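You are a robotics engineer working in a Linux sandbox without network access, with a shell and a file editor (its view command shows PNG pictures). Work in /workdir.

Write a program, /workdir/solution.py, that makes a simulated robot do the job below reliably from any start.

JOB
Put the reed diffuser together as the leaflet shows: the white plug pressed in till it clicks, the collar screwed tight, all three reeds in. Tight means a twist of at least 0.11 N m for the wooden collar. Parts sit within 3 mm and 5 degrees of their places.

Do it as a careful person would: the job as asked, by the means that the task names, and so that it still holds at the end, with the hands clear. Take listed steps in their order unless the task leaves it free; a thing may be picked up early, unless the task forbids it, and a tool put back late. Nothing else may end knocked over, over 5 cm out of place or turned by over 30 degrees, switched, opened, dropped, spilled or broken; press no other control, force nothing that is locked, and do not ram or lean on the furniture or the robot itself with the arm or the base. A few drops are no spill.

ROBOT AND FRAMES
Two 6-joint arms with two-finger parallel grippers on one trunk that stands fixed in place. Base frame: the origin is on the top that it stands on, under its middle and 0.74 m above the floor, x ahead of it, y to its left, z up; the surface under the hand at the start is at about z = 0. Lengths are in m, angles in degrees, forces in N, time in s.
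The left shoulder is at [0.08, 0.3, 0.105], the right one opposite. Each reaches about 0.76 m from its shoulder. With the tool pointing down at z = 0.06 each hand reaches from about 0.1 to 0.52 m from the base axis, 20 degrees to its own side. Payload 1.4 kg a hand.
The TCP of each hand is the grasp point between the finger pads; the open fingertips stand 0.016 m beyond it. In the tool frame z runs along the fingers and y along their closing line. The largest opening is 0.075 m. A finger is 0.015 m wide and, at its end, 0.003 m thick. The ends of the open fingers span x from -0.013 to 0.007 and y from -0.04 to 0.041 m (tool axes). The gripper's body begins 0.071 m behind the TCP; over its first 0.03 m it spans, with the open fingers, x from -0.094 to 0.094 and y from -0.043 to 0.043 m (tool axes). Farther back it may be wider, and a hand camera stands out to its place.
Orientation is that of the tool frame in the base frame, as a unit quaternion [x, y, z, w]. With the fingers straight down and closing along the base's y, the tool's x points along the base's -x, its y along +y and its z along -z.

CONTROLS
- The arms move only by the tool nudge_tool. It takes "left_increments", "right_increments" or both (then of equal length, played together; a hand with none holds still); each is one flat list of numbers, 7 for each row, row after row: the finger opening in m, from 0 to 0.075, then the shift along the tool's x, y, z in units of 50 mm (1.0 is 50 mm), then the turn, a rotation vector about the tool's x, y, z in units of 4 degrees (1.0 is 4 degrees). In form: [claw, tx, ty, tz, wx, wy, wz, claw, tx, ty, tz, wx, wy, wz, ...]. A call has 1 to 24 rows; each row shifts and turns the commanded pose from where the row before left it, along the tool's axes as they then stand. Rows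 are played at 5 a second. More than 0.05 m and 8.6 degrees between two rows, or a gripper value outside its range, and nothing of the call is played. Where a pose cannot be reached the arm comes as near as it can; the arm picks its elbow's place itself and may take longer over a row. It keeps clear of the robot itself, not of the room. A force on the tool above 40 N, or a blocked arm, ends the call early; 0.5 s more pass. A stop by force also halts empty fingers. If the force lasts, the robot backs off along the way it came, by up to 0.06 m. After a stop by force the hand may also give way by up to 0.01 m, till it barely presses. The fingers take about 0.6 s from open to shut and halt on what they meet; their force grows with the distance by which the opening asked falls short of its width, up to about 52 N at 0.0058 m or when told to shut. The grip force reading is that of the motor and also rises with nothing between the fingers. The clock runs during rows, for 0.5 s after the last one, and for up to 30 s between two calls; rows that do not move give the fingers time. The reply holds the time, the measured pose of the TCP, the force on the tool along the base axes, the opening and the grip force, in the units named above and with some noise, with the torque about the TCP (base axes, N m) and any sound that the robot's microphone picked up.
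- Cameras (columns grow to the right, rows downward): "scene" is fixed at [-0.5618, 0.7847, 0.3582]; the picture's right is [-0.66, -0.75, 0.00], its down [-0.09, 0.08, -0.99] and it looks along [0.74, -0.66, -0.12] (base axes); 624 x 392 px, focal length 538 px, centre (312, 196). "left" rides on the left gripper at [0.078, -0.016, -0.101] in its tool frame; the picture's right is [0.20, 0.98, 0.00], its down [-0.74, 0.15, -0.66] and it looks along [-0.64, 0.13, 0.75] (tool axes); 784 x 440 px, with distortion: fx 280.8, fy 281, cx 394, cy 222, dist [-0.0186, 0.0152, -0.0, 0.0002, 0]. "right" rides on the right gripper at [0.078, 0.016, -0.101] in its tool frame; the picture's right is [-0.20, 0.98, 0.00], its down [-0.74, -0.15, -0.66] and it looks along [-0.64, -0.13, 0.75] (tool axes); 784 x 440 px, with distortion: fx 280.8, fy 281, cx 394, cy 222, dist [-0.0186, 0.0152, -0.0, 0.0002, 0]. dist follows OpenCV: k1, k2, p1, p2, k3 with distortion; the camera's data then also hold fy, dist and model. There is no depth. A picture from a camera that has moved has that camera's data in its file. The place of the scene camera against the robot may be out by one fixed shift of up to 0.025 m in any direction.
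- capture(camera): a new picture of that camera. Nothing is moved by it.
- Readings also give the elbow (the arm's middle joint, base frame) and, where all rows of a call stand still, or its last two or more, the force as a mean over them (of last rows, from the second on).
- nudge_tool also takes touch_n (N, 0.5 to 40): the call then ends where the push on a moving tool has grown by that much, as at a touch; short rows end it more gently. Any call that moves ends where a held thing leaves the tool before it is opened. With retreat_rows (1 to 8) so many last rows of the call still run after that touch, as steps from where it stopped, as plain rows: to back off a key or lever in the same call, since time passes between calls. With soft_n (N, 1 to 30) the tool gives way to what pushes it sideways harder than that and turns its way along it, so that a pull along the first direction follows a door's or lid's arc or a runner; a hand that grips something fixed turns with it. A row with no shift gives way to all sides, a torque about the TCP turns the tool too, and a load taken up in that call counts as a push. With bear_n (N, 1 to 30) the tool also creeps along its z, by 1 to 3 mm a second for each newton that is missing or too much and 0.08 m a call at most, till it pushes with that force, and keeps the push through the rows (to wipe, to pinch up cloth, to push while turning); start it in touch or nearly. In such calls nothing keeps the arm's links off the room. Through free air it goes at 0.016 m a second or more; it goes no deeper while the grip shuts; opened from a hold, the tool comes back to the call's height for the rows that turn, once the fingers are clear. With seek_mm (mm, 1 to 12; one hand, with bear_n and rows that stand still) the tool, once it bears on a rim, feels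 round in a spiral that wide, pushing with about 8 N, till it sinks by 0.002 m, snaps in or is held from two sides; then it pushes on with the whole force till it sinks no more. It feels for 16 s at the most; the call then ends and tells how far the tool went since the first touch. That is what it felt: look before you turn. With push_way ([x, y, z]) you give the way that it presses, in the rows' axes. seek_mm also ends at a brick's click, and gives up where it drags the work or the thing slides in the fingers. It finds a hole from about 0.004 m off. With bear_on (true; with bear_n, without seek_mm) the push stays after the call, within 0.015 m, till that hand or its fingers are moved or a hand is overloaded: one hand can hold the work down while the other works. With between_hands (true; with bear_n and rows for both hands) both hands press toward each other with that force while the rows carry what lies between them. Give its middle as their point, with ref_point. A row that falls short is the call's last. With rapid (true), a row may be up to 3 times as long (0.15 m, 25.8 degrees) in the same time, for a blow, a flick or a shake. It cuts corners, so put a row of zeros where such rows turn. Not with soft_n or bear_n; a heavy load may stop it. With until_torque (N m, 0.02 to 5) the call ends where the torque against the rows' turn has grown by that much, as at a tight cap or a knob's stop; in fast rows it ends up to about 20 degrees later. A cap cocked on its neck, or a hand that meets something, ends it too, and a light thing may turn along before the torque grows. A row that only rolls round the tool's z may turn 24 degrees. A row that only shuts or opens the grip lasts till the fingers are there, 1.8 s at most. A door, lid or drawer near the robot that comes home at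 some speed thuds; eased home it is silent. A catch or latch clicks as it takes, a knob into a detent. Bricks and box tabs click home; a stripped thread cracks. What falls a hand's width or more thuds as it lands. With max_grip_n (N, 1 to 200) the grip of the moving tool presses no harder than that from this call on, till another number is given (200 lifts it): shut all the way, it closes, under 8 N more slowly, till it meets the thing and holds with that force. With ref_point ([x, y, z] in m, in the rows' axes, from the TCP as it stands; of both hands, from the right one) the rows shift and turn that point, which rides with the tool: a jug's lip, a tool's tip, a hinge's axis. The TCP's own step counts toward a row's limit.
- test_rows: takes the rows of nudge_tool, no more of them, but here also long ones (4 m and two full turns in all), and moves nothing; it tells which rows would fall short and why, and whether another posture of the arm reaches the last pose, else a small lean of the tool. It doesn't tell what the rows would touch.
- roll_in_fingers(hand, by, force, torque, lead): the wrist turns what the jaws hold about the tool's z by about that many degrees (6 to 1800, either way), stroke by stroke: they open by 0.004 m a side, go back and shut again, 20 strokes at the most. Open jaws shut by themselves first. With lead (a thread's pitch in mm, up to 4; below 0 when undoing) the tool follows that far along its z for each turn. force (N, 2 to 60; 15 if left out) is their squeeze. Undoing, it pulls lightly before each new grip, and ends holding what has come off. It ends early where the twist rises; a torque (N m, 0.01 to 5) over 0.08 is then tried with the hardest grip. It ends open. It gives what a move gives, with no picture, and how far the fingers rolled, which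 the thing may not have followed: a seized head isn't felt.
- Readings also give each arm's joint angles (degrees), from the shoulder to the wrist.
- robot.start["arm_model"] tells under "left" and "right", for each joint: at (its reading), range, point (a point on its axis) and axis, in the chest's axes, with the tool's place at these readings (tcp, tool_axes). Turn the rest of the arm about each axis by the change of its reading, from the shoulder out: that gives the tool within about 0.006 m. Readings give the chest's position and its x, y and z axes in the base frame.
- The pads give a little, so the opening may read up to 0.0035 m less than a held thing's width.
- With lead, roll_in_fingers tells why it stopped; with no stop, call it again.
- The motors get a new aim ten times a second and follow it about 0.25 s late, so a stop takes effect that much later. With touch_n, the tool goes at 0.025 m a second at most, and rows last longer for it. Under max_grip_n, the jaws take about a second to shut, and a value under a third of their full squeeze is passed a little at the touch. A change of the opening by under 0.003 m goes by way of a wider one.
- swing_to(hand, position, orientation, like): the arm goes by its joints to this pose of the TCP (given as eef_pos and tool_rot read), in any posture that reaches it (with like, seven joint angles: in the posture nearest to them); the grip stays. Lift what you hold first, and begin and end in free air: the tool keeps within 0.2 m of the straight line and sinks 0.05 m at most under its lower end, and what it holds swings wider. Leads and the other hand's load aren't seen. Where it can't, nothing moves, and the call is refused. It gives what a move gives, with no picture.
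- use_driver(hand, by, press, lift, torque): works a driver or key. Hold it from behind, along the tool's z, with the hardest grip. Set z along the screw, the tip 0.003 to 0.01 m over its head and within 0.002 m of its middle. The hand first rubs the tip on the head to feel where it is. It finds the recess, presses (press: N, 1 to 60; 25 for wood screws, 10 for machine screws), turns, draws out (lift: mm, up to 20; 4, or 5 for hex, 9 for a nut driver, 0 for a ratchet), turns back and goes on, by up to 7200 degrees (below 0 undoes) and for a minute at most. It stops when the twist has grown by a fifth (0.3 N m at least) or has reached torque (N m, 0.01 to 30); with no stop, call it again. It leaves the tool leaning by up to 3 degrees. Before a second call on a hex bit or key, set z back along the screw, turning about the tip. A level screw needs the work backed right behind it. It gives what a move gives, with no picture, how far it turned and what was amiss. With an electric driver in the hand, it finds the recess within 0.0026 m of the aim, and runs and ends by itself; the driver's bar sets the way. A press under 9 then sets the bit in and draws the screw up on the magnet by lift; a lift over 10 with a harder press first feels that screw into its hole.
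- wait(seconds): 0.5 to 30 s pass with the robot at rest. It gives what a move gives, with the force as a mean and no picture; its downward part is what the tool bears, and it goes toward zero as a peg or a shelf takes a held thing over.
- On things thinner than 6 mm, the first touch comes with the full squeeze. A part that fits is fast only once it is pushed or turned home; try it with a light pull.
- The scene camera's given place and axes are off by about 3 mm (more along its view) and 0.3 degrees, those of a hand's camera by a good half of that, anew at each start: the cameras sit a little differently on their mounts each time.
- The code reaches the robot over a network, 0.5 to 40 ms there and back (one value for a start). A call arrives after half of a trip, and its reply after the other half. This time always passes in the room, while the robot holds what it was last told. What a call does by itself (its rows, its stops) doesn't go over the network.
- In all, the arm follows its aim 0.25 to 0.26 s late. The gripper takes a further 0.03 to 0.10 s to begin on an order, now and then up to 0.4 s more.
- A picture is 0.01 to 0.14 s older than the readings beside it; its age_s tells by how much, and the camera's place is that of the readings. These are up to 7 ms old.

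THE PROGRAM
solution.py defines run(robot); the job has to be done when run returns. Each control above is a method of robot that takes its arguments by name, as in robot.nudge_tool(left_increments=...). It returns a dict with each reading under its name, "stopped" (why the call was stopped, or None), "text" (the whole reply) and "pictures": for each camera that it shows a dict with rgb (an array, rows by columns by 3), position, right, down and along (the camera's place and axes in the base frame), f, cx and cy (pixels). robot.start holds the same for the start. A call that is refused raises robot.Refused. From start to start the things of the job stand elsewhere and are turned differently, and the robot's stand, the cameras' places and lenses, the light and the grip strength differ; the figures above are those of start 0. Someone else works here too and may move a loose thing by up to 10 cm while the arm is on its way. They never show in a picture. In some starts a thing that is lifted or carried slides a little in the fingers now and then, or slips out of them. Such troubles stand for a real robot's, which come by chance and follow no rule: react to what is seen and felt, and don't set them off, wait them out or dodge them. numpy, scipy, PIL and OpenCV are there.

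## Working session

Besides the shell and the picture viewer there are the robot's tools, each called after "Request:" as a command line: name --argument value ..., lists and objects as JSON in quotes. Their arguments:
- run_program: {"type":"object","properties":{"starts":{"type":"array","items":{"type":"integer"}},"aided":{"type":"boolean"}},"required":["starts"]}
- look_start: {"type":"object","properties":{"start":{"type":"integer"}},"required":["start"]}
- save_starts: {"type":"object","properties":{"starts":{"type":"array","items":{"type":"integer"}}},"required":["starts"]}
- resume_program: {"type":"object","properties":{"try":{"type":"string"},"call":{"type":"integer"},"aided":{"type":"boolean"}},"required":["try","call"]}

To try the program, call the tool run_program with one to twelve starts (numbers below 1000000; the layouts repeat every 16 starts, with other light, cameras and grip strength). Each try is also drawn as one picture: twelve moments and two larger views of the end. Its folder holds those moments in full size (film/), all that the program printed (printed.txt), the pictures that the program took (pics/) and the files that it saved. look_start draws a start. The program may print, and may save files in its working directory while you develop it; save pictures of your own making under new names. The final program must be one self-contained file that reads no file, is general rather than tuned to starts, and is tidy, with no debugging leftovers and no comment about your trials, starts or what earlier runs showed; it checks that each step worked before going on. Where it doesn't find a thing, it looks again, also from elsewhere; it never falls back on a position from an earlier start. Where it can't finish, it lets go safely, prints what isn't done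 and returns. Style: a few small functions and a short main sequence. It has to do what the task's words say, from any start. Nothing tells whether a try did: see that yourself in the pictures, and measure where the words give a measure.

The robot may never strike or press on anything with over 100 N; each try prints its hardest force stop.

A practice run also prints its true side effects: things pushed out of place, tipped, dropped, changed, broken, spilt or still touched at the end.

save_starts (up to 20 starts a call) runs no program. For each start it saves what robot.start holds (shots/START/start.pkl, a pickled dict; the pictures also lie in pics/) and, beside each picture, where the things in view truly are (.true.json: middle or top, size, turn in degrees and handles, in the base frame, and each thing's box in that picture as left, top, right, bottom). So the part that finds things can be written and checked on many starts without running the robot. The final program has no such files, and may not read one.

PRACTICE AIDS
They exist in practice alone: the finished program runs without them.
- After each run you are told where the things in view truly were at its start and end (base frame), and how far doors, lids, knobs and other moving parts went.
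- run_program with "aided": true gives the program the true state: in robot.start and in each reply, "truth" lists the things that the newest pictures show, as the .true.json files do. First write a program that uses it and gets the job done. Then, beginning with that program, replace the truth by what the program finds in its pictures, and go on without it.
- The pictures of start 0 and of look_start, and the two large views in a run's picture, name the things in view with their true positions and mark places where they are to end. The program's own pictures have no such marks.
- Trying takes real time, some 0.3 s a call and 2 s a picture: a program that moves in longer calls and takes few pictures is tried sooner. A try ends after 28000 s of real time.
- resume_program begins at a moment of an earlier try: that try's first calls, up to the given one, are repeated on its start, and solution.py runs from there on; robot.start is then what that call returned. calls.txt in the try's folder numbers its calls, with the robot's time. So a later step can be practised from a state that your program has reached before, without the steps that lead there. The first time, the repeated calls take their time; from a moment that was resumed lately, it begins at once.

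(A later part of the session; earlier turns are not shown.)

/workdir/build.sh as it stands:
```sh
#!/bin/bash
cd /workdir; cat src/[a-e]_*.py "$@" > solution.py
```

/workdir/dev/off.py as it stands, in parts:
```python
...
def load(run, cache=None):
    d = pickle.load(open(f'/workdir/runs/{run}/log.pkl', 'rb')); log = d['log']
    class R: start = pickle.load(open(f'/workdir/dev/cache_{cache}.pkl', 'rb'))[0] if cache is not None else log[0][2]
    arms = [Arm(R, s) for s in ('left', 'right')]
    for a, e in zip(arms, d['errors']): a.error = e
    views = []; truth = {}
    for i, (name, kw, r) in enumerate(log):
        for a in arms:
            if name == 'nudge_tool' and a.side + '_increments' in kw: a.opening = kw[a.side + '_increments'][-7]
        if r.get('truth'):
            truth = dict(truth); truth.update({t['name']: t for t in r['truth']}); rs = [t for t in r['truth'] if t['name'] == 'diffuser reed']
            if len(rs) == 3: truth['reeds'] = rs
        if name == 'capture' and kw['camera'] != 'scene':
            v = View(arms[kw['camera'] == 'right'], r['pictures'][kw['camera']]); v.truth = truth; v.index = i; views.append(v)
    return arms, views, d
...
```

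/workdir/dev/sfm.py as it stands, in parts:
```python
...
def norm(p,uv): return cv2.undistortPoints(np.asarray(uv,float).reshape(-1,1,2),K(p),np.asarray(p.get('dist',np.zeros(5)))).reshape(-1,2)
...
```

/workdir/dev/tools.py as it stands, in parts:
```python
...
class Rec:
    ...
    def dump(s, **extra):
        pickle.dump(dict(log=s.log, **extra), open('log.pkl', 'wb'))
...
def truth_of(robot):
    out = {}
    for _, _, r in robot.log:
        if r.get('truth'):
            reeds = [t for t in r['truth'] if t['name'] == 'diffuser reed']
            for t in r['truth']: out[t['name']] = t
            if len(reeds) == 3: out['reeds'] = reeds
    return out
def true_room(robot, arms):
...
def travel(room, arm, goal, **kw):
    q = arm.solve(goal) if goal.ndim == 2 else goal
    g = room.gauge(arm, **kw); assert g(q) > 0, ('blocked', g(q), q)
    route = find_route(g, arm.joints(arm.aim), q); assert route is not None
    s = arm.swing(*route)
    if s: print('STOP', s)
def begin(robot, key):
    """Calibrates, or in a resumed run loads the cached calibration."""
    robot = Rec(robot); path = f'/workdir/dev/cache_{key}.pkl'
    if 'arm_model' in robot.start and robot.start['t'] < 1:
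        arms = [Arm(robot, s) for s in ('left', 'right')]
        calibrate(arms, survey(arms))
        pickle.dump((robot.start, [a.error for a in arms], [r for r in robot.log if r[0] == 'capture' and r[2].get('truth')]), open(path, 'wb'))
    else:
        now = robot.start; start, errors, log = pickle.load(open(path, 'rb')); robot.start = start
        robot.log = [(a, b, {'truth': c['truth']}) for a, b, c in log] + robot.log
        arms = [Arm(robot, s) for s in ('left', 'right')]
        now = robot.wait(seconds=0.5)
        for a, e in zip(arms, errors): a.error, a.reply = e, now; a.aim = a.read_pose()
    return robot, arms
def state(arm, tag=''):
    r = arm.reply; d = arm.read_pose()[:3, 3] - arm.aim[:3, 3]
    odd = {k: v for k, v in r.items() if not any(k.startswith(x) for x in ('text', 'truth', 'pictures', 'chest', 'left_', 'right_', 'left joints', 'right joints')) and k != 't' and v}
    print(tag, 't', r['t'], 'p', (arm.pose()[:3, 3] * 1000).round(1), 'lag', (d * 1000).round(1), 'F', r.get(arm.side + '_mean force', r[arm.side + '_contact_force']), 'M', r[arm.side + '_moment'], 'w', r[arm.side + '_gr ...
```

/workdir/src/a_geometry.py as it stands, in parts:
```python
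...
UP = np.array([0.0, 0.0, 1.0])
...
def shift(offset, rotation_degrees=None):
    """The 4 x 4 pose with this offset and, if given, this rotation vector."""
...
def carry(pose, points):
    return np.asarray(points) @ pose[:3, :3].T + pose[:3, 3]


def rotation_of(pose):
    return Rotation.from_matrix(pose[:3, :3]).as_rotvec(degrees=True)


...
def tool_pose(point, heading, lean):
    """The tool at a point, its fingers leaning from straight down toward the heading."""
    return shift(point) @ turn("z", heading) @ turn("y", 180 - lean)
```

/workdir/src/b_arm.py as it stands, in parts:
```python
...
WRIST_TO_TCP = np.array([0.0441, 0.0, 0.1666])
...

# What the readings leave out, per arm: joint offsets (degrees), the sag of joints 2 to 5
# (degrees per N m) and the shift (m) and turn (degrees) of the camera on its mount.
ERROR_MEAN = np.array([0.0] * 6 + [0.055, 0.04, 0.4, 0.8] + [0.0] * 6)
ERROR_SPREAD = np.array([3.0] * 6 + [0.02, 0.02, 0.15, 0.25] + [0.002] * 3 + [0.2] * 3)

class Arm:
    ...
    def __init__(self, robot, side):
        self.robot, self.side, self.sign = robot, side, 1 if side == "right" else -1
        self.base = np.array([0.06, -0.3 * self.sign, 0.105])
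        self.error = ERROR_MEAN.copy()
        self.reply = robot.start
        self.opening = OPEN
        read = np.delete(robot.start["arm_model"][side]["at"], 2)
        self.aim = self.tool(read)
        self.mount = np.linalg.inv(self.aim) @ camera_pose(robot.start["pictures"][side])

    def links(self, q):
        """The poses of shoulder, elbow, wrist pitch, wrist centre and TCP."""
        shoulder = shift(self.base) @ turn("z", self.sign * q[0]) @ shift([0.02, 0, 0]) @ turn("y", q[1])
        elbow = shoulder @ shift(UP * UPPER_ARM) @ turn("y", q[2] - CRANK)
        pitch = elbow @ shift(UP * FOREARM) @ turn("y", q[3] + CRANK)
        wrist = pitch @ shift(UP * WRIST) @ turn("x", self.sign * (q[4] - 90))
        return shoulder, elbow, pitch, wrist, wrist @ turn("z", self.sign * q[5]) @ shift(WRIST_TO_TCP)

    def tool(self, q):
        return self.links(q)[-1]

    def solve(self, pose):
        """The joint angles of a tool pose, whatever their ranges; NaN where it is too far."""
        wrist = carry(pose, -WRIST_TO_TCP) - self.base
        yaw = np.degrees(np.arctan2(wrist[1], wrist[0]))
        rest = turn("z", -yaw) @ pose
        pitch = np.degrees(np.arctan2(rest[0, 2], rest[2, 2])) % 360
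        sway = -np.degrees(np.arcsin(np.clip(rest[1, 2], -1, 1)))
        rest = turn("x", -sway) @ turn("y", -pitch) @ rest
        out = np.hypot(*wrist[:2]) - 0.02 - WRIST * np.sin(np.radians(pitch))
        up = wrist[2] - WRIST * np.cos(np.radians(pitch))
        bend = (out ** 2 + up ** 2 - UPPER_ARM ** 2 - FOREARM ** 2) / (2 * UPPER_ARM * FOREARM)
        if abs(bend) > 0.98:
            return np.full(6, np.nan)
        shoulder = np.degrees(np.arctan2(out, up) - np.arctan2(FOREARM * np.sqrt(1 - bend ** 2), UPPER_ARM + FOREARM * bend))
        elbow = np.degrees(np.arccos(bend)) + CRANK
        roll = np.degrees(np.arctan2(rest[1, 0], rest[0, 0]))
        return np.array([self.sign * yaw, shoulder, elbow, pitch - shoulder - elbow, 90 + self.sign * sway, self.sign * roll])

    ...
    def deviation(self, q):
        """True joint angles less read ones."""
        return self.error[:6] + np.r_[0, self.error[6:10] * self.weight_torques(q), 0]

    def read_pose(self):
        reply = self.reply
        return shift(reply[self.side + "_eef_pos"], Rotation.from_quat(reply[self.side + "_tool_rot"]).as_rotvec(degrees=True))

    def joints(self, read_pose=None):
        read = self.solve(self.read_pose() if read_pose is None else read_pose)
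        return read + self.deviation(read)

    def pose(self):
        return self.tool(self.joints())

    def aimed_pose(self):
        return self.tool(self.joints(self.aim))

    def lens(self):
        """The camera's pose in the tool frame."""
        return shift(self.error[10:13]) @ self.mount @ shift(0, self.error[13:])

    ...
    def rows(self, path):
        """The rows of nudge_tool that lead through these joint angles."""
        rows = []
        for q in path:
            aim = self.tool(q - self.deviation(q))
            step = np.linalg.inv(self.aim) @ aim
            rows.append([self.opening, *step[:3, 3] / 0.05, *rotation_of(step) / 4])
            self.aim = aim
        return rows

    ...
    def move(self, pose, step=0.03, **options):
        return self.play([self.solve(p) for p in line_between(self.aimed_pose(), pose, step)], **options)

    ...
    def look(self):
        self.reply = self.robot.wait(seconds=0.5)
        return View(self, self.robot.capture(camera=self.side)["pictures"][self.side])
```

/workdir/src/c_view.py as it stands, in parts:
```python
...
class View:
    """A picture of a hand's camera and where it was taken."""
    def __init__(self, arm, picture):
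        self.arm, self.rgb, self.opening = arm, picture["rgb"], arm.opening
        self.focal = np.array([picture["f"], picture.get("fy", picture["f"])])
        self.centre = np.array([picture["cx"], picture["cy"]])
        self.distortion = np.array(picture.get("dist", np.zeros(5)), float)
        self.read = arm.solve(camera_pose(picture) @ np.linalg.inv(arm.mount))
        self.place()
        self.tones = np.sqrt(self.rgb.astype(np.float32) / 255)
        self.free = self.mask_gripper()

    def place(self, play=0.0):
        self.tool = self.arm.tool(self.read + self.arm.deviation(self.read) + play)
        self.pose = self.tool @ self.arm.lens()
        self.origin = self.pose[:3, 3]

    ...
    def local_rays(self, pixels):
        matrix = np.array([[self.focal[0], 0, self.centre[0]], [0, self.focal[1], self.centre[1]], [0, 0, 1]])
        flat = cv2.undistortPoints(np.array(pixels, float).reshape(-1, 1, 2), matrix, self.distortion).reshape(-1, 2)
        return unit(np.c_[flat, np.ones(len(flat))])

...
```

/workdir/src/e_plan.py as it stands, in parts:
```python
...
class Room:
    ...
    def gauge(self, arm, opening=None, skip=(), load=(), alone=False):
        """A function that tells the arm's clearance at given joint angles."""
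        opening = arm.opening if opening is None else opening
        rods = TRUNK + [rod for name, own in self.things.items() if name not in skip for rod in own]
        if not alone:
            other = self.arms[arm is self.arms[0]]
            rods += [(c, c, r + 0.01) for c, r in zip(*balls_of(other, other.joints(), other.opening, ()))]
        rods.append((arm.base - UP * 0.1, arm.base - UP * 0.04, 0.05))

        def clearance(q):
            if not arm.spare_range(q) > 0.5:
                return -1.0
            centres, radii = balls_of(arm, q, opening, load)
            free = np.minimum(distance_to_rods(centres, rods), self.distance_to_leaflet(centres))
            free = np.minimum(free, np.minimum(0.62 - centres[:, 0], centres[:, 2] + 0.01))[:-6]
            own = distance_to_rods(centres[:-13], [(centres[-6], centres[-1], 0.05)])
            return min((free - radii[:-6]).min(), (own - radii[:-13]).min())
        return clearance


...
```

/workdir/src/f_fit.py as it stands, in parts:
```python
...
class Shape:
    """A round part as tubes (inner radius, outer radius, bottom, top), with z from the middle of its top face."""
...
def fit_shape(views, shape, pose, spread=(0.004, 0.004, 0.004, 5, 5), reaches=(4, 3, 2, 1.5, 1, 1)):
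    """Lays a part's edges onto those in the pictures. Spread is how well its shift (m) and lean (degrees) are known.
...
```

View /tmp/a.png

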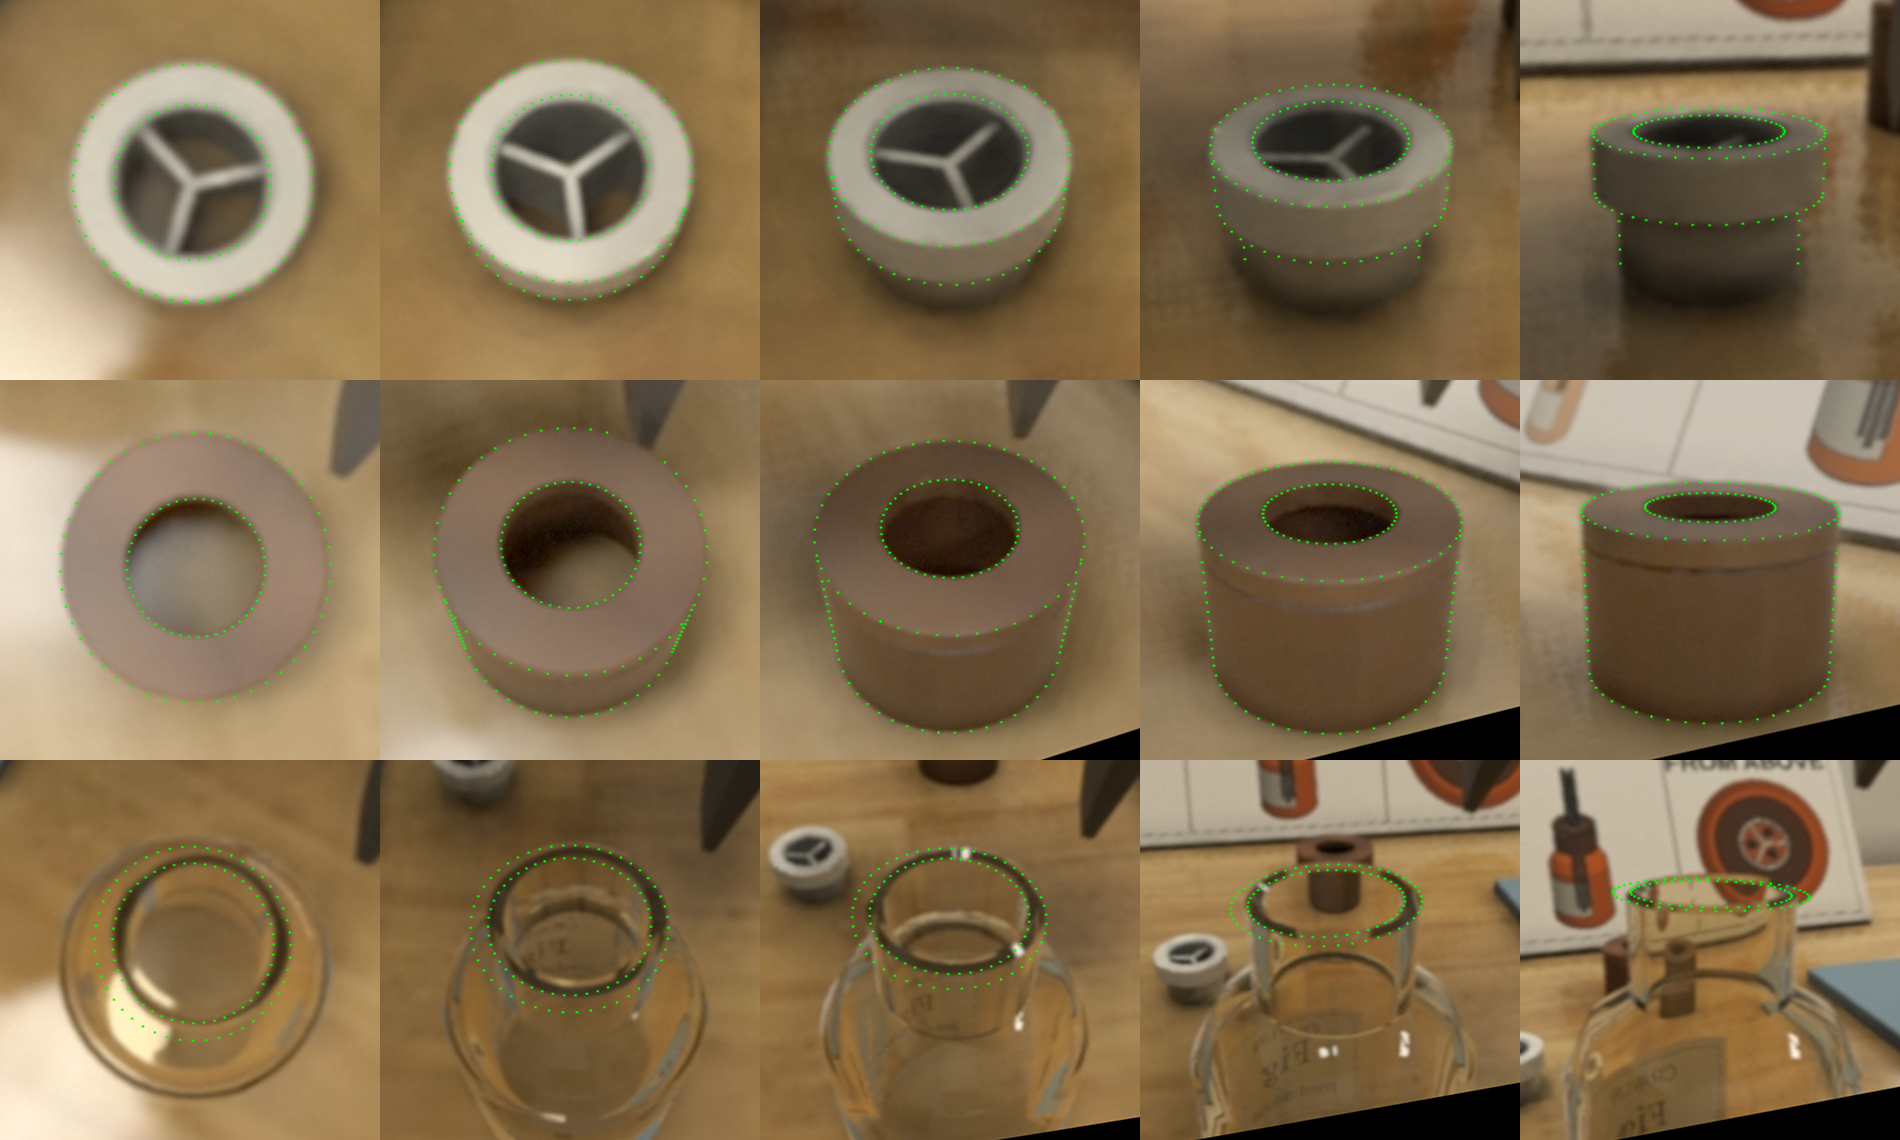

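```bash
cd /workdir; python3 - <<'EOF'
s=open('src/b_arm.py').read()
s=s.replace('''# What the readings leave out, per arm: joint offsets (degrees), the sag of joints 2 to 5
# (degrees per N m) and the shift (m) and turn (degrees) of the camera on its mount.
ERROR_MEAN = np.array([0.0] * 6 + [0.055, 0.04, 0.4, 0.8] + [0.0] * 6)
ERROR_SPREAD = np.array([3.0] * 6 + [0.02, 0.02, 0.15, 0.25] + [0.002] * 3 + [0.2] * 3)''','''# What the readings leave out, per arm: joint offsets (degrees), the sag of joints 2 to 5 (degrees per N m),
# the shift (m) and turn (degrees) of the camera on its mount, and the shift and lean of the arm's foot.
ERROR_MEAN = np.array([0.0] * 6 + [0.05, 0.04, 0.4, 0.85] + [0.0] * 11)
ERROR_SPREAD = np.array([3.0] * 6 + [0.015, 0.015, 0.12, 0.2] + [0.0018] * 3 + [0.15] * 3 + [0.004] * 3 + [0.6] * 2)''')
s=s.replace('''        self.base = np.array([0.06, -0.3 * self.sign, 0.105])
        self.error = ERROR_MEAN.copy()
''','''        self.read_foot = shift([0.06, -0.3 * self.sign, 0.105])
        self.set_error(ERROR_MEAN)
''')
s=s.replace('''        self.aim = self.tool(read)
''','''        self.aim = self.tool(read, read=True)
''')
s=s.replace('''    def links(self, q):
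        """The poses of shoulder, elbow, wrist pitch, wrist centre and TCP."""
        shoulder = shift(self.base) @ turn''','''    def set_error(self, error):
        self.error = error
        self.foot = self.read_foot @ shift(error[16:19], [*error[19:], 0])
        self.lens_shift, self.lens_turn = shift(error[10:13]), shift(0, error[13:16])

    def links(self, q, read=False):
        """The poses of shoulder, elbow, wrist pitch, wrist centre and TCP."""
        shoulder = (self.read_foot if read else self.foot) @ turn''')
s=s.replace('''    def tool(self, q):
        return self.links(q)[-1]

    def solve(self, pose):''','''    def tool(self, q, read=False):
        return self.links(q, read)[-1]

    def solve(self, pose, read=False):''')
s=s.replace('''        wrist = carry(pose, -WRIST_TO_TCP) - self.base
''','''        pose = np.linalg.inv(self.read_foot if read else self.foot) @ pose
        wrist = carry(pose, -WRIST_TO_TCP)
''')
s=s.replace("self.solve(self.read_pose() if read_pose is None else read_pose)","self.solve(self.read_pose() if read_pose is None else read_pose, read=True)")
s=s.replace("return shift(self.error[10:13]) @ self.mount @ shift(0, self.error[13:])","return self.lens_shift @ self.mount @ self.lens_turn")
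s=s.replace("aim = self.tool(q - self.deviation(q))","aim = self.tool(q - self.deviation(q), read=True)")
open('src/b_arm.py','w').write(s)
s=open('src/c_view.py').read()
s=s.replace("np.linalg.inv(arm.mount))","np.linalg.inv(arm.mount), read=True)")
open('src/c_view.py','w').write(s)
s=open('src/e_plan.py').read()
s=s.replace("rods.append((arm.base - UP * 0.1, arm.base - UP * 0.04, 0.05))","rods.append((*carry(arm.foot, [-UP * 0.1, -UP * 0.04]), 0.05))")
open('src/e_plan.py','w').write(s)
s=open('dev/tools.py').read()
s=s.replace("for a, e in zip(arms, errors): a.error, a.reply = e, now; a.aim = a.read_pose()","for a, e in zip(arms, errors): a.set_error(e); a.reply = now; a.aim = a.read_pose()")
open('dev/tools.py','w').write(s)
s=open('dev/off.py').read()
s=s.replace("a.error = e","a.set_error(np.r_[e, np.zeros(21 - len(e))])")
open('dev/off.py','w').write(s)
EOF
cat > src/d_calibrate.py <<'EOF'

# ---------------------------------------------------------------- self-calibration

JOINT_PLAY = 0.07


def features(view):
    gray = cv2.cvtColor(view.rgb, cv2.COLOR_RGB2GRAY)
    sift = cv2.SIFT_create(2500, contrastThreshold=0.008, enable_precise_upscale=True)
    points, looks = sift.detectAndCompute(gray, cv2.erode(view.free, np.ones((7, 7))).astype(np.uint8))
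    return view.local_rays([p.pt for p in points]), np.sqrt(looks / looks.sum(1, keepdims=True))


def match_views(views):
    """For each feature that two pictures share: their numbers and its rays in both cameras."""
    found, matches = [features(view) for view in views], []
    for a, b in itertools.combinations(range(len(views)), 2):
        likeness = found[a][1] @ found[b][1].T
        own, best = np.arange(len(likeness)), likeness.argmax(1)
        first = likeness[own, best]
        mutual = likeness.max(0)[best] == first
        likeness[own, best] = 0
        sure = mutual & (1 - first < 0.6 * (1 - likeness.max(1)))
        matches.append((np.full(sure.sum(), a), np.full(sure.sum(), b), found[a][0][sure], found[b][0][best[sure]]))
    return [np.concatenate(column) for column in zip(*matches)]


def crossing(first, second, matches):
    """For each match, given the camera poses for its two sides: the place where its rays meet, by how many
    radians they miss each other, and by how many they miss meeting on the table."""
    a, b, ray_a, ray_b = matches
    ray_a, ray_b = np.einsum("nij,nj->ni", first[a, :3, :3], ray_a), np.einsum("nij,nj->ni", second[b, :3, :3], ray_b)
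    eye_a, eye_b = first[a, :3, 3], second[b, :3, 3]
    base, normal = eye_b - eye_a, np.cross(ray_a, ray_b)
    spread = np.linalg.norm(normal, axis=1) + 1e-9
    depth_a, depth_b = ((np.cross(base, ray) * normal).sum(1) / spread ** 2 for ray in (ray_b, ray_a))
    places = (eye_a + ray_a * depth_a[:, None] + eye_b + ray_b * depth_b[:, None]) / 2
    scale = np.hypot(depth_a, depth_b) + 1e-9
    apart = np.where(np.minimum(depth_a, depth_b) > 0.08, (base * normal).sum(1) / spread / scale, 1.0)
    on_table = (places[:, 0] > -0.1) & (places[:, 0] < 0.45) & (abs(places[:, 1]) < 0.5) & (abs(places[:, 2]) < 0.025) & (abs(apart) < 0.005)
    return places, apart, np.where(on_table, places[:, 2] * spread / scale, 1.0)


def calibrate(arms, views):
    """Finds each arm's errors from features that the pictures share. Returns the places of those features."""
    matches, count = match_views(views), len(ERROR_MEAN)
    spread = np.r_[ERROR_SPREAD, ERROR_SPREAD, np.full(6 * len(views), JOINT_PLAY)]
    nudges = [shift(step[:3], np.degrees(step[3:])) for step in np.eye(6) * 1e-6]

    def poses_for(x):
        for arm, error in zip(arms, (x * spread)[:2 * count].reshape(2, -1)):
            arm.set_error(ERROR_MEAN + error)
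        for view, play in zip(views, (x * spread)[2 * count:].reshape(-1, 6)):
            view.place(play)
        return np.array([view.pose for view in views])

    def misses(first, second):
        return np.concatenate(crossing(first, second, matches)[1:])

    x = np.zeros(len(spread))
    still = np.linalg.inv(poses_for(x))
    moves = np.array([still @ poses_for(step) for step in np.eye(len(x)) * 1e-3]).reshape(-1, 4, 4)
    slopes = np.c_[moves[:, :3, 3], Rotation.from_matrix(moves[:, :3, :3]).as_rotvec()].reshape(len(x), -1).T / 1e-3
    columns = np.tile(np.c_[matches[0][:, None] * 6 + np.arange(6), matches[1][:, None] * 6 + np.arange(6)], (2, 1))
    for pixels in (30, 20, 12, 8, 5, 3, 2, 2, 1.5, 1.5, 1, 1, 0.7, 0.7, 0.7, 0.7, 0.7):
        poses, tolerance = poses_for(x), pixels / views[0].focal[0]
        miss = misses(poses, poses)
        change = np.array([misses(poses @ n, poses) for n in nudges] + [misses(poses, poses @ n) for n in nudges]).T - miss[:, None]
        weight = (abs(change).max(1) < 1e-3) / (1 + (miss / tolerance) ** 2) / tolerance
        jacobian = np.zeros((len(miss), 6 * len(views)))
        np.put_along_axis(jacobian, columns, change * weight[:, None] / 1e-6, axis=1)
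        normal, gradient = slopes.T @ (jacobian.T @ jacobian) @ slopes, slopes.T @ (jacobian.T @ (miss * weight))
        x -= np.linalg.solve(normal + np.eye(len(x)), gradient + x)
    poses = poses_for(x)
    places, apart, _ = crossing(poses, poses, matches)
    return places[abs(apart) < tolerance]

EOF
cat > /tmp/t.py <<'EOF'
exec(open('/workdir/dev/off.py').read())
arms,views,d=load('004_start9'); T=views[-1].truth; tiles=[]
PLUG=Shape([(9.5,15,-8,0),(9.5,12,-20,-8)],[(15,0),(9.5,0),(15,-8)])
COLLAR=Shape([(11,21.5,-4,0),(17.5,21.5,-29,-4)],[(21.5,0),(11,0),(21.5,-29)])
RIM=Shape([(15.4,15.5,-1,0)],[(15.5,0),(13,0)])
for vv in (views[:16],views):
  t=time.time(); pts=calibrate(arms,vv); print(len(pts),time.time()-t,[a.error for a in arms])
  near=(abs(pts[:,2])<0.02)&(pts[:,0]<.45)&(pts[:,0]>-.1); print(np.histogram(pts[near,2]*1000,np.arange(-10,11))[0])
  for v in views: v.place()
  for k,(n,top,sh) in enumerate((('neck plug',.02,PLUG),('wooden collar',.029,COLLAR),('diffuser bottle',.1,RIM))):
    vs=views[16+5*k:21+5*k]; c=np.array([*T[n]['centre'][:2],top])
    P,q=fit_shape(vs,sh,shift(c+[.005,.004,0]),reaches=(6,6,4,3,2,1,1)); print(n,(P[:3,3]-c)*1000,rotation_of(P),q)
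    for a in arms:
        Q,q=fit_shape([v for v in views[:16] if v.arm is a],sh,P,spread=(.004,.004,.004,1,1)); print('   ',(Q[:3,3]-P[:3,3])*1000,round(q,2))
EOF
python3 /tmp/t.py
```

```text
4224 10.449081659317017 [array([-0.4258,  0.2802, -0.1623, -0.6718,  1.6816,  2.4249,  0.0487,  0.0403,  0.3783,  0.8568, -0.0015,  0.0007,  0.0019,  0.0095, -0.0288, -0.0425,  0.0011,  0.0001,
       -0.0007, -0.0698, -0.7693]), array([ 1.7239, -0.1509, -0.4794, -3.4726,  1.4989, -4.4642,  0.0475,  0.0403,  0.3661,  0.916 , -0.0004, -0.0016, -0.0003, -0.0502, -0.0151,  0.0027, -0.0021,  0.0009,
        0.0005,  0.2503, -0.1767])]
[ 10  12  14  22  28  34  56  98 186 378 332 174  85  67  30  31  15  19  14  11]
neck plug [5.8117 3.3298 0.3487] [0.4306 0.1824 0.    ] 0.6219709208400647
    [ 1.7567 -0.3349 -1.3605] 0.79
    [ 1.327   0.4035 -1.2474] 0.85
wooden collar [ 7.6257  3.6539 -0.5324] [0.0574 0.3596 0.    ] 0.6447166921898928
    [ 1.8437  0.6503 -0.3008] 0.77
    [ 2.1306  1.057  -0.294 ] 0.9
diffuser bottle [6.8762 1.4849 0.5833] [0.1104 1.0756 0.    ] 0.5958333333333333
    [ 1.3882  0.3417 -0.5991] 0.84
    [ 1.1302 -0.1898 -0.5065] 0.83
7259 24.864806652069092 [array([-0.3562,  0.1804, -0.1738, -0.6361,  1.6185,  2.5161,  0.043 ,  0.0414,  0.4539,  0.8853, -0.0022,  0.0006,  0.0023,  0.0352, -0.0363, -0.0452,  0.0019,  0.0003,
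       -0.0016,  0.0166, -0.8219]), array([ 1.6741, -0.1891, -0.6217, -3.3107,  1.4948, -4.4558,  0.0479,  0.0403,  0.3536,  0.8864, -0.0006, -0.0018, -0.0003, -0.0693, -0.01  ,  0.0096, -0.0021,  0.0014,
       -0.0008,  0.2207, -0.1604])]
[ 14  16  18  20  31  42  75 112 224 525 459 211 119  74  52  33  31  17  18  11]
neck plug [7.0954 3.0255 0.0823] [0.2906 0.3395 0.    ] 0.617741935483871
    [ 0.5078 -0.1154 -1.771 ] 0.8
    [-0.0763  0.2548 -0.9993] 0.86
wooden collar [ 8.5691  3.5395 -0.0643] [-0.2912  0.2712  0.    ] 0.655436447166922
    [ 0.5548  0.6728 -1.1271] 0.74
    [ 0.9336  0.9113 -0.959 ] 0.89
diffuser bottle [7.638  1.4416 0.2052] [-0.053   1.3002  0.    ] 0.5916666666666667
    [ 0.5863  0.233  -0.7564] 0.84
    [ 0.4748 -0.3432 -0.3853] 0.81
```

```bash
cd /workdir; cat >> src/f_fit.py <<'EOF'

PLUG = Shape([(9.5, 15, -8, 0), (9.5, 12, -20, -8)], [(15, 0), (9.5, 0), (15, -8)])
COLLAR = Shape([(11, 21.5, -4, 0), (17.5, 21.5, -29, -4)], [(21.5, 0), (11, 0), (21.5, -29)])
RIM = Shape([(15.4, 15.5, -1, 0)], [(15.5, 0), (13, 0)])

EOF
sed -i 's/\[a-e\]/[a-f]/' build.sh
cat >> dev/tools.py <<'EOF'
def tr(robot, *names):
    T = truth_of(robot); print('   truth', [(T[n]['centre'], T[n]['yaw'], T[n]['tilt']) for n in names])
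def settle(arm, pose, tol=0.0005, n=3):
    for _ in range(n):
        err = pose @ np.linalg.inv(arm.pose()); d = pose[:3, 3] - arm.pose()[:3, 3]
        if np.linalg.norm(d) < tol: break
        arm.move(shift(d * .8) @ arm.aimed_pose())
EOF
cat > dev/x3.py <<'EOF'
def run(robot):
    robot, arms = begin(robot, 9); L, R = arms
    room = true_room(robot, arms); T = truth_of(robot); off = np.array([.007, .003, 0])
    try:
        c = np.array([*T['neck plug']['centre'][:2], .02]) + off
        b = np.array([*T['diffuser bottle']['centre'][:2], .1]) + off
        travel(room, R, tool_pose(b + [0.02, -0.13, 0.09], 85, 35)); vr = R.look()
        L.opening = 0.05
        travel(room, L, tool_pose(c + UP * 0.04, 0, 0)); v = L.look()
        P, q = fit_shape([v], PLUG, shift(c), (.004, .004, .001, .5, .5)); print('plug', P[:3, 3], q)
        G = tool_pose(P[:3, 3] + UP * 0.009, 0, 0); L.move(G, step=.01); state(L); settle(L, G); state(L)
        v = L.look(); P, q = fit_shape([v], PLUG, P); print('in hand', (np.linalg.inv(v.tool) @ P)[:3, 2:].T.ravel(), q)
        L.opening = 0.0; L.play([], still=5, max_grip_n=30); state(L, 'shut'); L.opening = L.reply['left_gripper_width']
        v = View(L, robot.capture(camera='left')['pictures']['left']); L.opening = 0
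        P, q = fit_shape([v], PLUG, P); H = np.linalg.inv(v.tool) @ P; print('in hand', H[:3, 2:].T.ravel(), q)
        L.move(shift(UP * 0.11) @ G); state(L)
        G = tool_pose(b + UP * 0.04, -40, 0); L.move(G); state(L)
        L.opening = 0.03; v = L.look(); L.opening = 0; vr = R.look(); tr(robot, 'neck plug', 'diffuser bottle')
        P, q = fit_shape([v], PLUG, v.tool @ H); H = np.linalg.inv(v.tool) @ P; print('in hand', H[:3, 2:].T.ravel(), q, P[:3, 2:].T.ravel())
        Q, q = fit_shape([vr], PLUG, P); print('by right', Q[:3, 2:].T.ravel(), q)
        for vs in ([v], [vr], [v, vr]):
            B, q = fit_shape(vs, RIM, shift(b), (.004, .004, .001, .5, .5)); print('rim', B[:3, 3], q)
        G = shift(B[:3, 3] + UP * .023 - P[:3, 3]) @ v.tool; L.move(G); settle(L, G); state(L); L.look(); R.look(); tr(robot, 'neck plug', 'diffuser bottle')
        for f in (3, 6, 10, 15, 20, 30):
            s = L.play([], still=8, bear_n=f); state(L, f'bear {f}'); R.look(); tr(robot, 'neck plug', 'diffuser bottle')
    finally:
        robot.dump(errors=[a.error for a in arms])
EOF
./build.sh dev/tools.py dev/x3.py
```

```text
(no output)
```

Request:
run_program --starts '[9]' --aided true

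```text
start 9: the program ran to its end; ended at 120 s after 101 calls; force stops 0; side effects: reed plug is still touched; picture: runs/005_start9/film.png
truly, at the start (base frame, m): diffuser bottle middle [0.199, 0.036, 0.05], turned 112.0 degrees; diffuser reed middle [0.285, -0.108, 0.097], turned -91.0 degrees; diffuser reed middle [0.318, -0.159, 0.097], turned -91.0 degrees; diffuser reed middle [0.352, -0.21, 0.097], turned -91.0 degrees; neck plug middle [0.319, 0.079, 0.01], turned 81.0 degrees; wooden collar middle [0.403, 0.006, 0.015], turned 14.0 degrees; collar board middle [0.297, 0.192, 0.005], turned -89.0 degrees; reed board middle [0.317, -0.158, 0.02], turned -91.0 degrees; diffuser leaflet middle [0.581, 0.024, 0.133], turned -90.0 degrees
truly, at the end (base frame, m): diffuser bottle middle [0.199, 0.036, 0.05], turned 112.0 degrees; diffuser reed middle [0.285, -0.108, 0.097], turned -91.0 degrees; diffuser reed middle [0.318, -0.159, 0.097], turned -91.0 degrees; diffuser reed middle [0.352, -0.21, 0.097], turned -91.0 degrees; neck plug middle [0.213, 0.035, 0.113], turned 49.0 degrees; wooden collar middle [0.403, 0.006, 0.015], turned 14.0 degrees; reed board middle [0.317, -0.158, 0.02], turned -91.0 degrees; collar board middle [0.297, 0.192, 0.005], turned -89.0 degrees; diffuser leaflet middle [0.581, 0.024, 0.133], turned -90.0 degrees
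1 0.0381 0.0993] 0.6063829787234043
rim [0.2072 0.0417 0.0998] 0.8333333333333334
rim [0.2067 0.0387 0.1008] 0.6105263157894737
 t 106.3 p [219.3  40.4 133.9] lag [45.3  2.8 -3.7] F [2.3, -2.3, 1.0] M [-0.11, -0.09, -0.02] w 0.0288 28.7 {'left hand out of reach, approached as far as the arm can': 'row 1 (row 1: the arm would meet the other arm; short by 0.011 m and 0.0 degrees)'}
   truth [([0.213, 0.036, 0.115], 50.0, 1), ([0.199, 0.036, 0.05], 112.0, 0)]
bear 3 t 109.3 p [219.3  40.4 133.7] lag [45.3  2.8 -3.9] F [2.9, -1.5, 2.4] M [-0.07, -0.05, 0.01] w 0.0288 28.6 {'left hand out of reach, approached as far as the arm can': "row 1 (row 1: the arm would meet the robot's body; short by 0.0 m and 0.0 degrees)"}
   truth [([0.213, 0.036, 0.115], 50.0, 1), ([0.199, 0.036, 0.05], 112.0, 0)]
bear 6 t 111.1 p [219.8  40.1 132.8] lag [45.8  2.4 -4.8] F [1.8, -0.8, 1.9] M [-0.1, -0.09, 0.0] w 0.0288 27.9 {'left hand out of reach, approached as far as the arm can': "row 1 (row 1: the arm would meet the robot's body; short by 0.0 m and 0.0 degrees)"}
   truth [([0.213, 0.036, 0.114], 50.0, 2), ([0.199, 0.036, 0.05], 112.0, 0)]
bear 10 t 112.9 p [219.8  39.9 131.8] lag [45.8  2.2 -5.8] F [-0.7, 3.8, -1.1] M [-0.15, -0.09, -0.01] w 0.0288 28.9 {'left hand out of reach, approached as far as the arm can': "row 1 (row 1: the arm would meet the robot's body; short by 0.0 m and 0.0 degrees)"}
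   truth [([0.213, 0.035, 0.113], 50.0, 2), ([0.199, 0.036, 0.05], 112.0, 0)]
bear 15 t 114.8 p [219.9  39.6 131.4] lag [45.9  1.9 -6.3] F [1.6, 0.0, 2.6] M [-0.09, -0.06, -0.02] w 0.0288 28.8 {'left hand out of reach, approached as far as the arm can': "row 1 (row 1: the arm would meet the robot's body; short by 0.0 m and 0.0 degrees)"}
   truth [([0.213, 0.035, 0.113], 50.0, 2), ([0.199, 0.036, 0.05], 112.0, 0)]
bear 20 t 116.6 p [219.8  39.7 131.4] lag [45.8  2.  -6.3] F [2.0, -0.1, 2.4] M [-0.16, -0.11, -0.03] w 0.0288 28.7 {'left hand out of reach, approached as far as the arm can': "row 1 (row 1: the arm would meet the robot's body; short by 0.0 m and 0.0 degrees)"}
   truth [([0.213, 0.035, 0.113], 49.0, 2), ([0.199, 0.036, 0.05], 112.0, 0)]
bear 30 t 118.4 p [219.7  39.8 131. ] lag [45.7  2.1 -6.6] F [1.1, 1.0, 2.3] M [-0.09, -0.08, -0.03] w 0.0288 28.8 {'left hand out of reach, approached as far as the arm can': "row 1 (row 1: the arm would meet the robot's body; short by 0.0 m and 0.0 degrees)"}
   truth [([0.213, 0.035, 0.113], 49.0, 2), ([0.199, 0.036, 0.05], 112.0, 0)]
```

```bash
cd /workdir; ls -la . src dev runs; cat build.sh; wc -l src/*.py dev/*.py
```

```text
.:
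total 76
drwxr-xr-x  8 agent agent  4096 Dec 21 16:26 .
drwxr-xr-x 22 root  root   4096 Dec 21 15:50 ..
-rwxr-xr-x  1 agent agent    63 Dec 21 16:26 build.sh
drwxr-xr-x  2 agent agent  4096 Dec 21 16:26 dev
drwxr-xr-x  2 agent agent  4096 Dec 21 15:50 pics
drwxr-xr-x  8 agent agent  4096 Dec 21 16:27 runs
drwxr-xr-x 18 agent agent  4096 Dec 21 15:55 shots
-rw-r--r--  1 agent agent 32861 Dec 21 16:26 solution.py
drwxr-xr-x  2 agent agent  4096 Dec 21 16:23 src
drwxr-xr-x  3 agent agent  4096 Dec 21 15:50 start0

dev:
total 19004
drwxr-xr-x 2 agent agent     4096 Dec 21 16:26 .
drwxr-xr-x 8 agent agent     4096 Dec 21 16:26 ..
-rw-r--r-- 1 agent agent     2799 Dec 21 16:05 base.py
-rw-r--r-- 1 agent agent 19397182 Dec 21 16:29 cache_9.pkl
-rw-r--r-- 1 agent agent     3541 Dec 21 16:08 design.py
-rw-r--r-- 1 agent agent     1734 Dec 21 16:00 kin.py
-rw-r--r-- 1 agent agent     2927 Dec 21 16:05 mask_left.png
-rw-r--r-- 1 agent agent     2943 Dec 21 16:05 mask_right.png
-rw-r--r-- 1 agent agent     2498 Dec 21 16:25 off.py
-rw-r--r-- 1 agent agent     5871 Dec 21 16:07 sfm.py
-rw-r--r-- 1 agent agent     4141 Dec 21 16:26 tools.py
-rw-r--r-- 1 agent agent      275 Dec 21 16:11 x1.py
-rw-r--r-- 1 agent agent     1388 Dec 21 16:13 x2.py
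-rw-r--r-- 1 agent agent     2098 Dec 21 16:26 x3.py

runs:
total 32
drwxr-xr-x 8 agent agent 4096 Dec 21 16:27 .
drwxr-xr-x 8 agent agent 4096 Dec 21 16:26 ..
drwxr-xr-x 4 agent agent 4096 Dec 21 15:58 002_start0
drwxr-xr-x 4 agent agent 4096 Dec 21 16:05 003_start0
drwxr-xr-x 4 agent agent 4096 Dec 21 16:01 003_start5
drwxr-xr-x 4 agent agent 4096 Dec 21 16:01 003_start9
drwxr-xr-x 4 agent agent 4096 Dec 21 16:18 004_start9
drwxr-xr-x 4 agent agent 4096 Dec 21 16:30 005_start9

src:
total 48
drwxr-xr-x 2 agent agent 4096 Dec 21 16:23 .
drwxr-xr-x 8 agent agent 4096 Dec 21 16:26 ..
-rw-r--r-- 1 agent agent 1805 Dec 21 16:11 a_geometry.py
-rw-r--r-- 1 agent agent 6966 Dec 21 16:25 b_arm.py
-rw-r--r-- 1 agent agent 3438 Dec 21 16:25 c_view.py
-rw-r--r-- 1 agent agent 4337 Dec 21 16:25 d_calibrate.py
-rw-r--r-- 1 agent agent 5184 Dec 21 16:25 e_plan.py
-rw-r--r-- 1 agent agent 4892 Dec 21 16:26 f_fit.py
#!/bin/bash
cd /workdir; cat src/[a-f]_*.py "$@" > solution.py
   58 src/a_geometry.py
  141 src/b_arm.py
   69 src/c_view.py
   77 src/d_calibrate.py
   94 src/e_plan.py
   90 src/f_fit.py
   49 dev/base.py
   57 dev/design.py
   34 dev/kin.py
   34 dev/off.py
   92 dev/sfm.py
   75 dev/tools.py
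    6 dev/x1.py
   22 dev/x2.py
   27 dev/x3.py
  925 total
```

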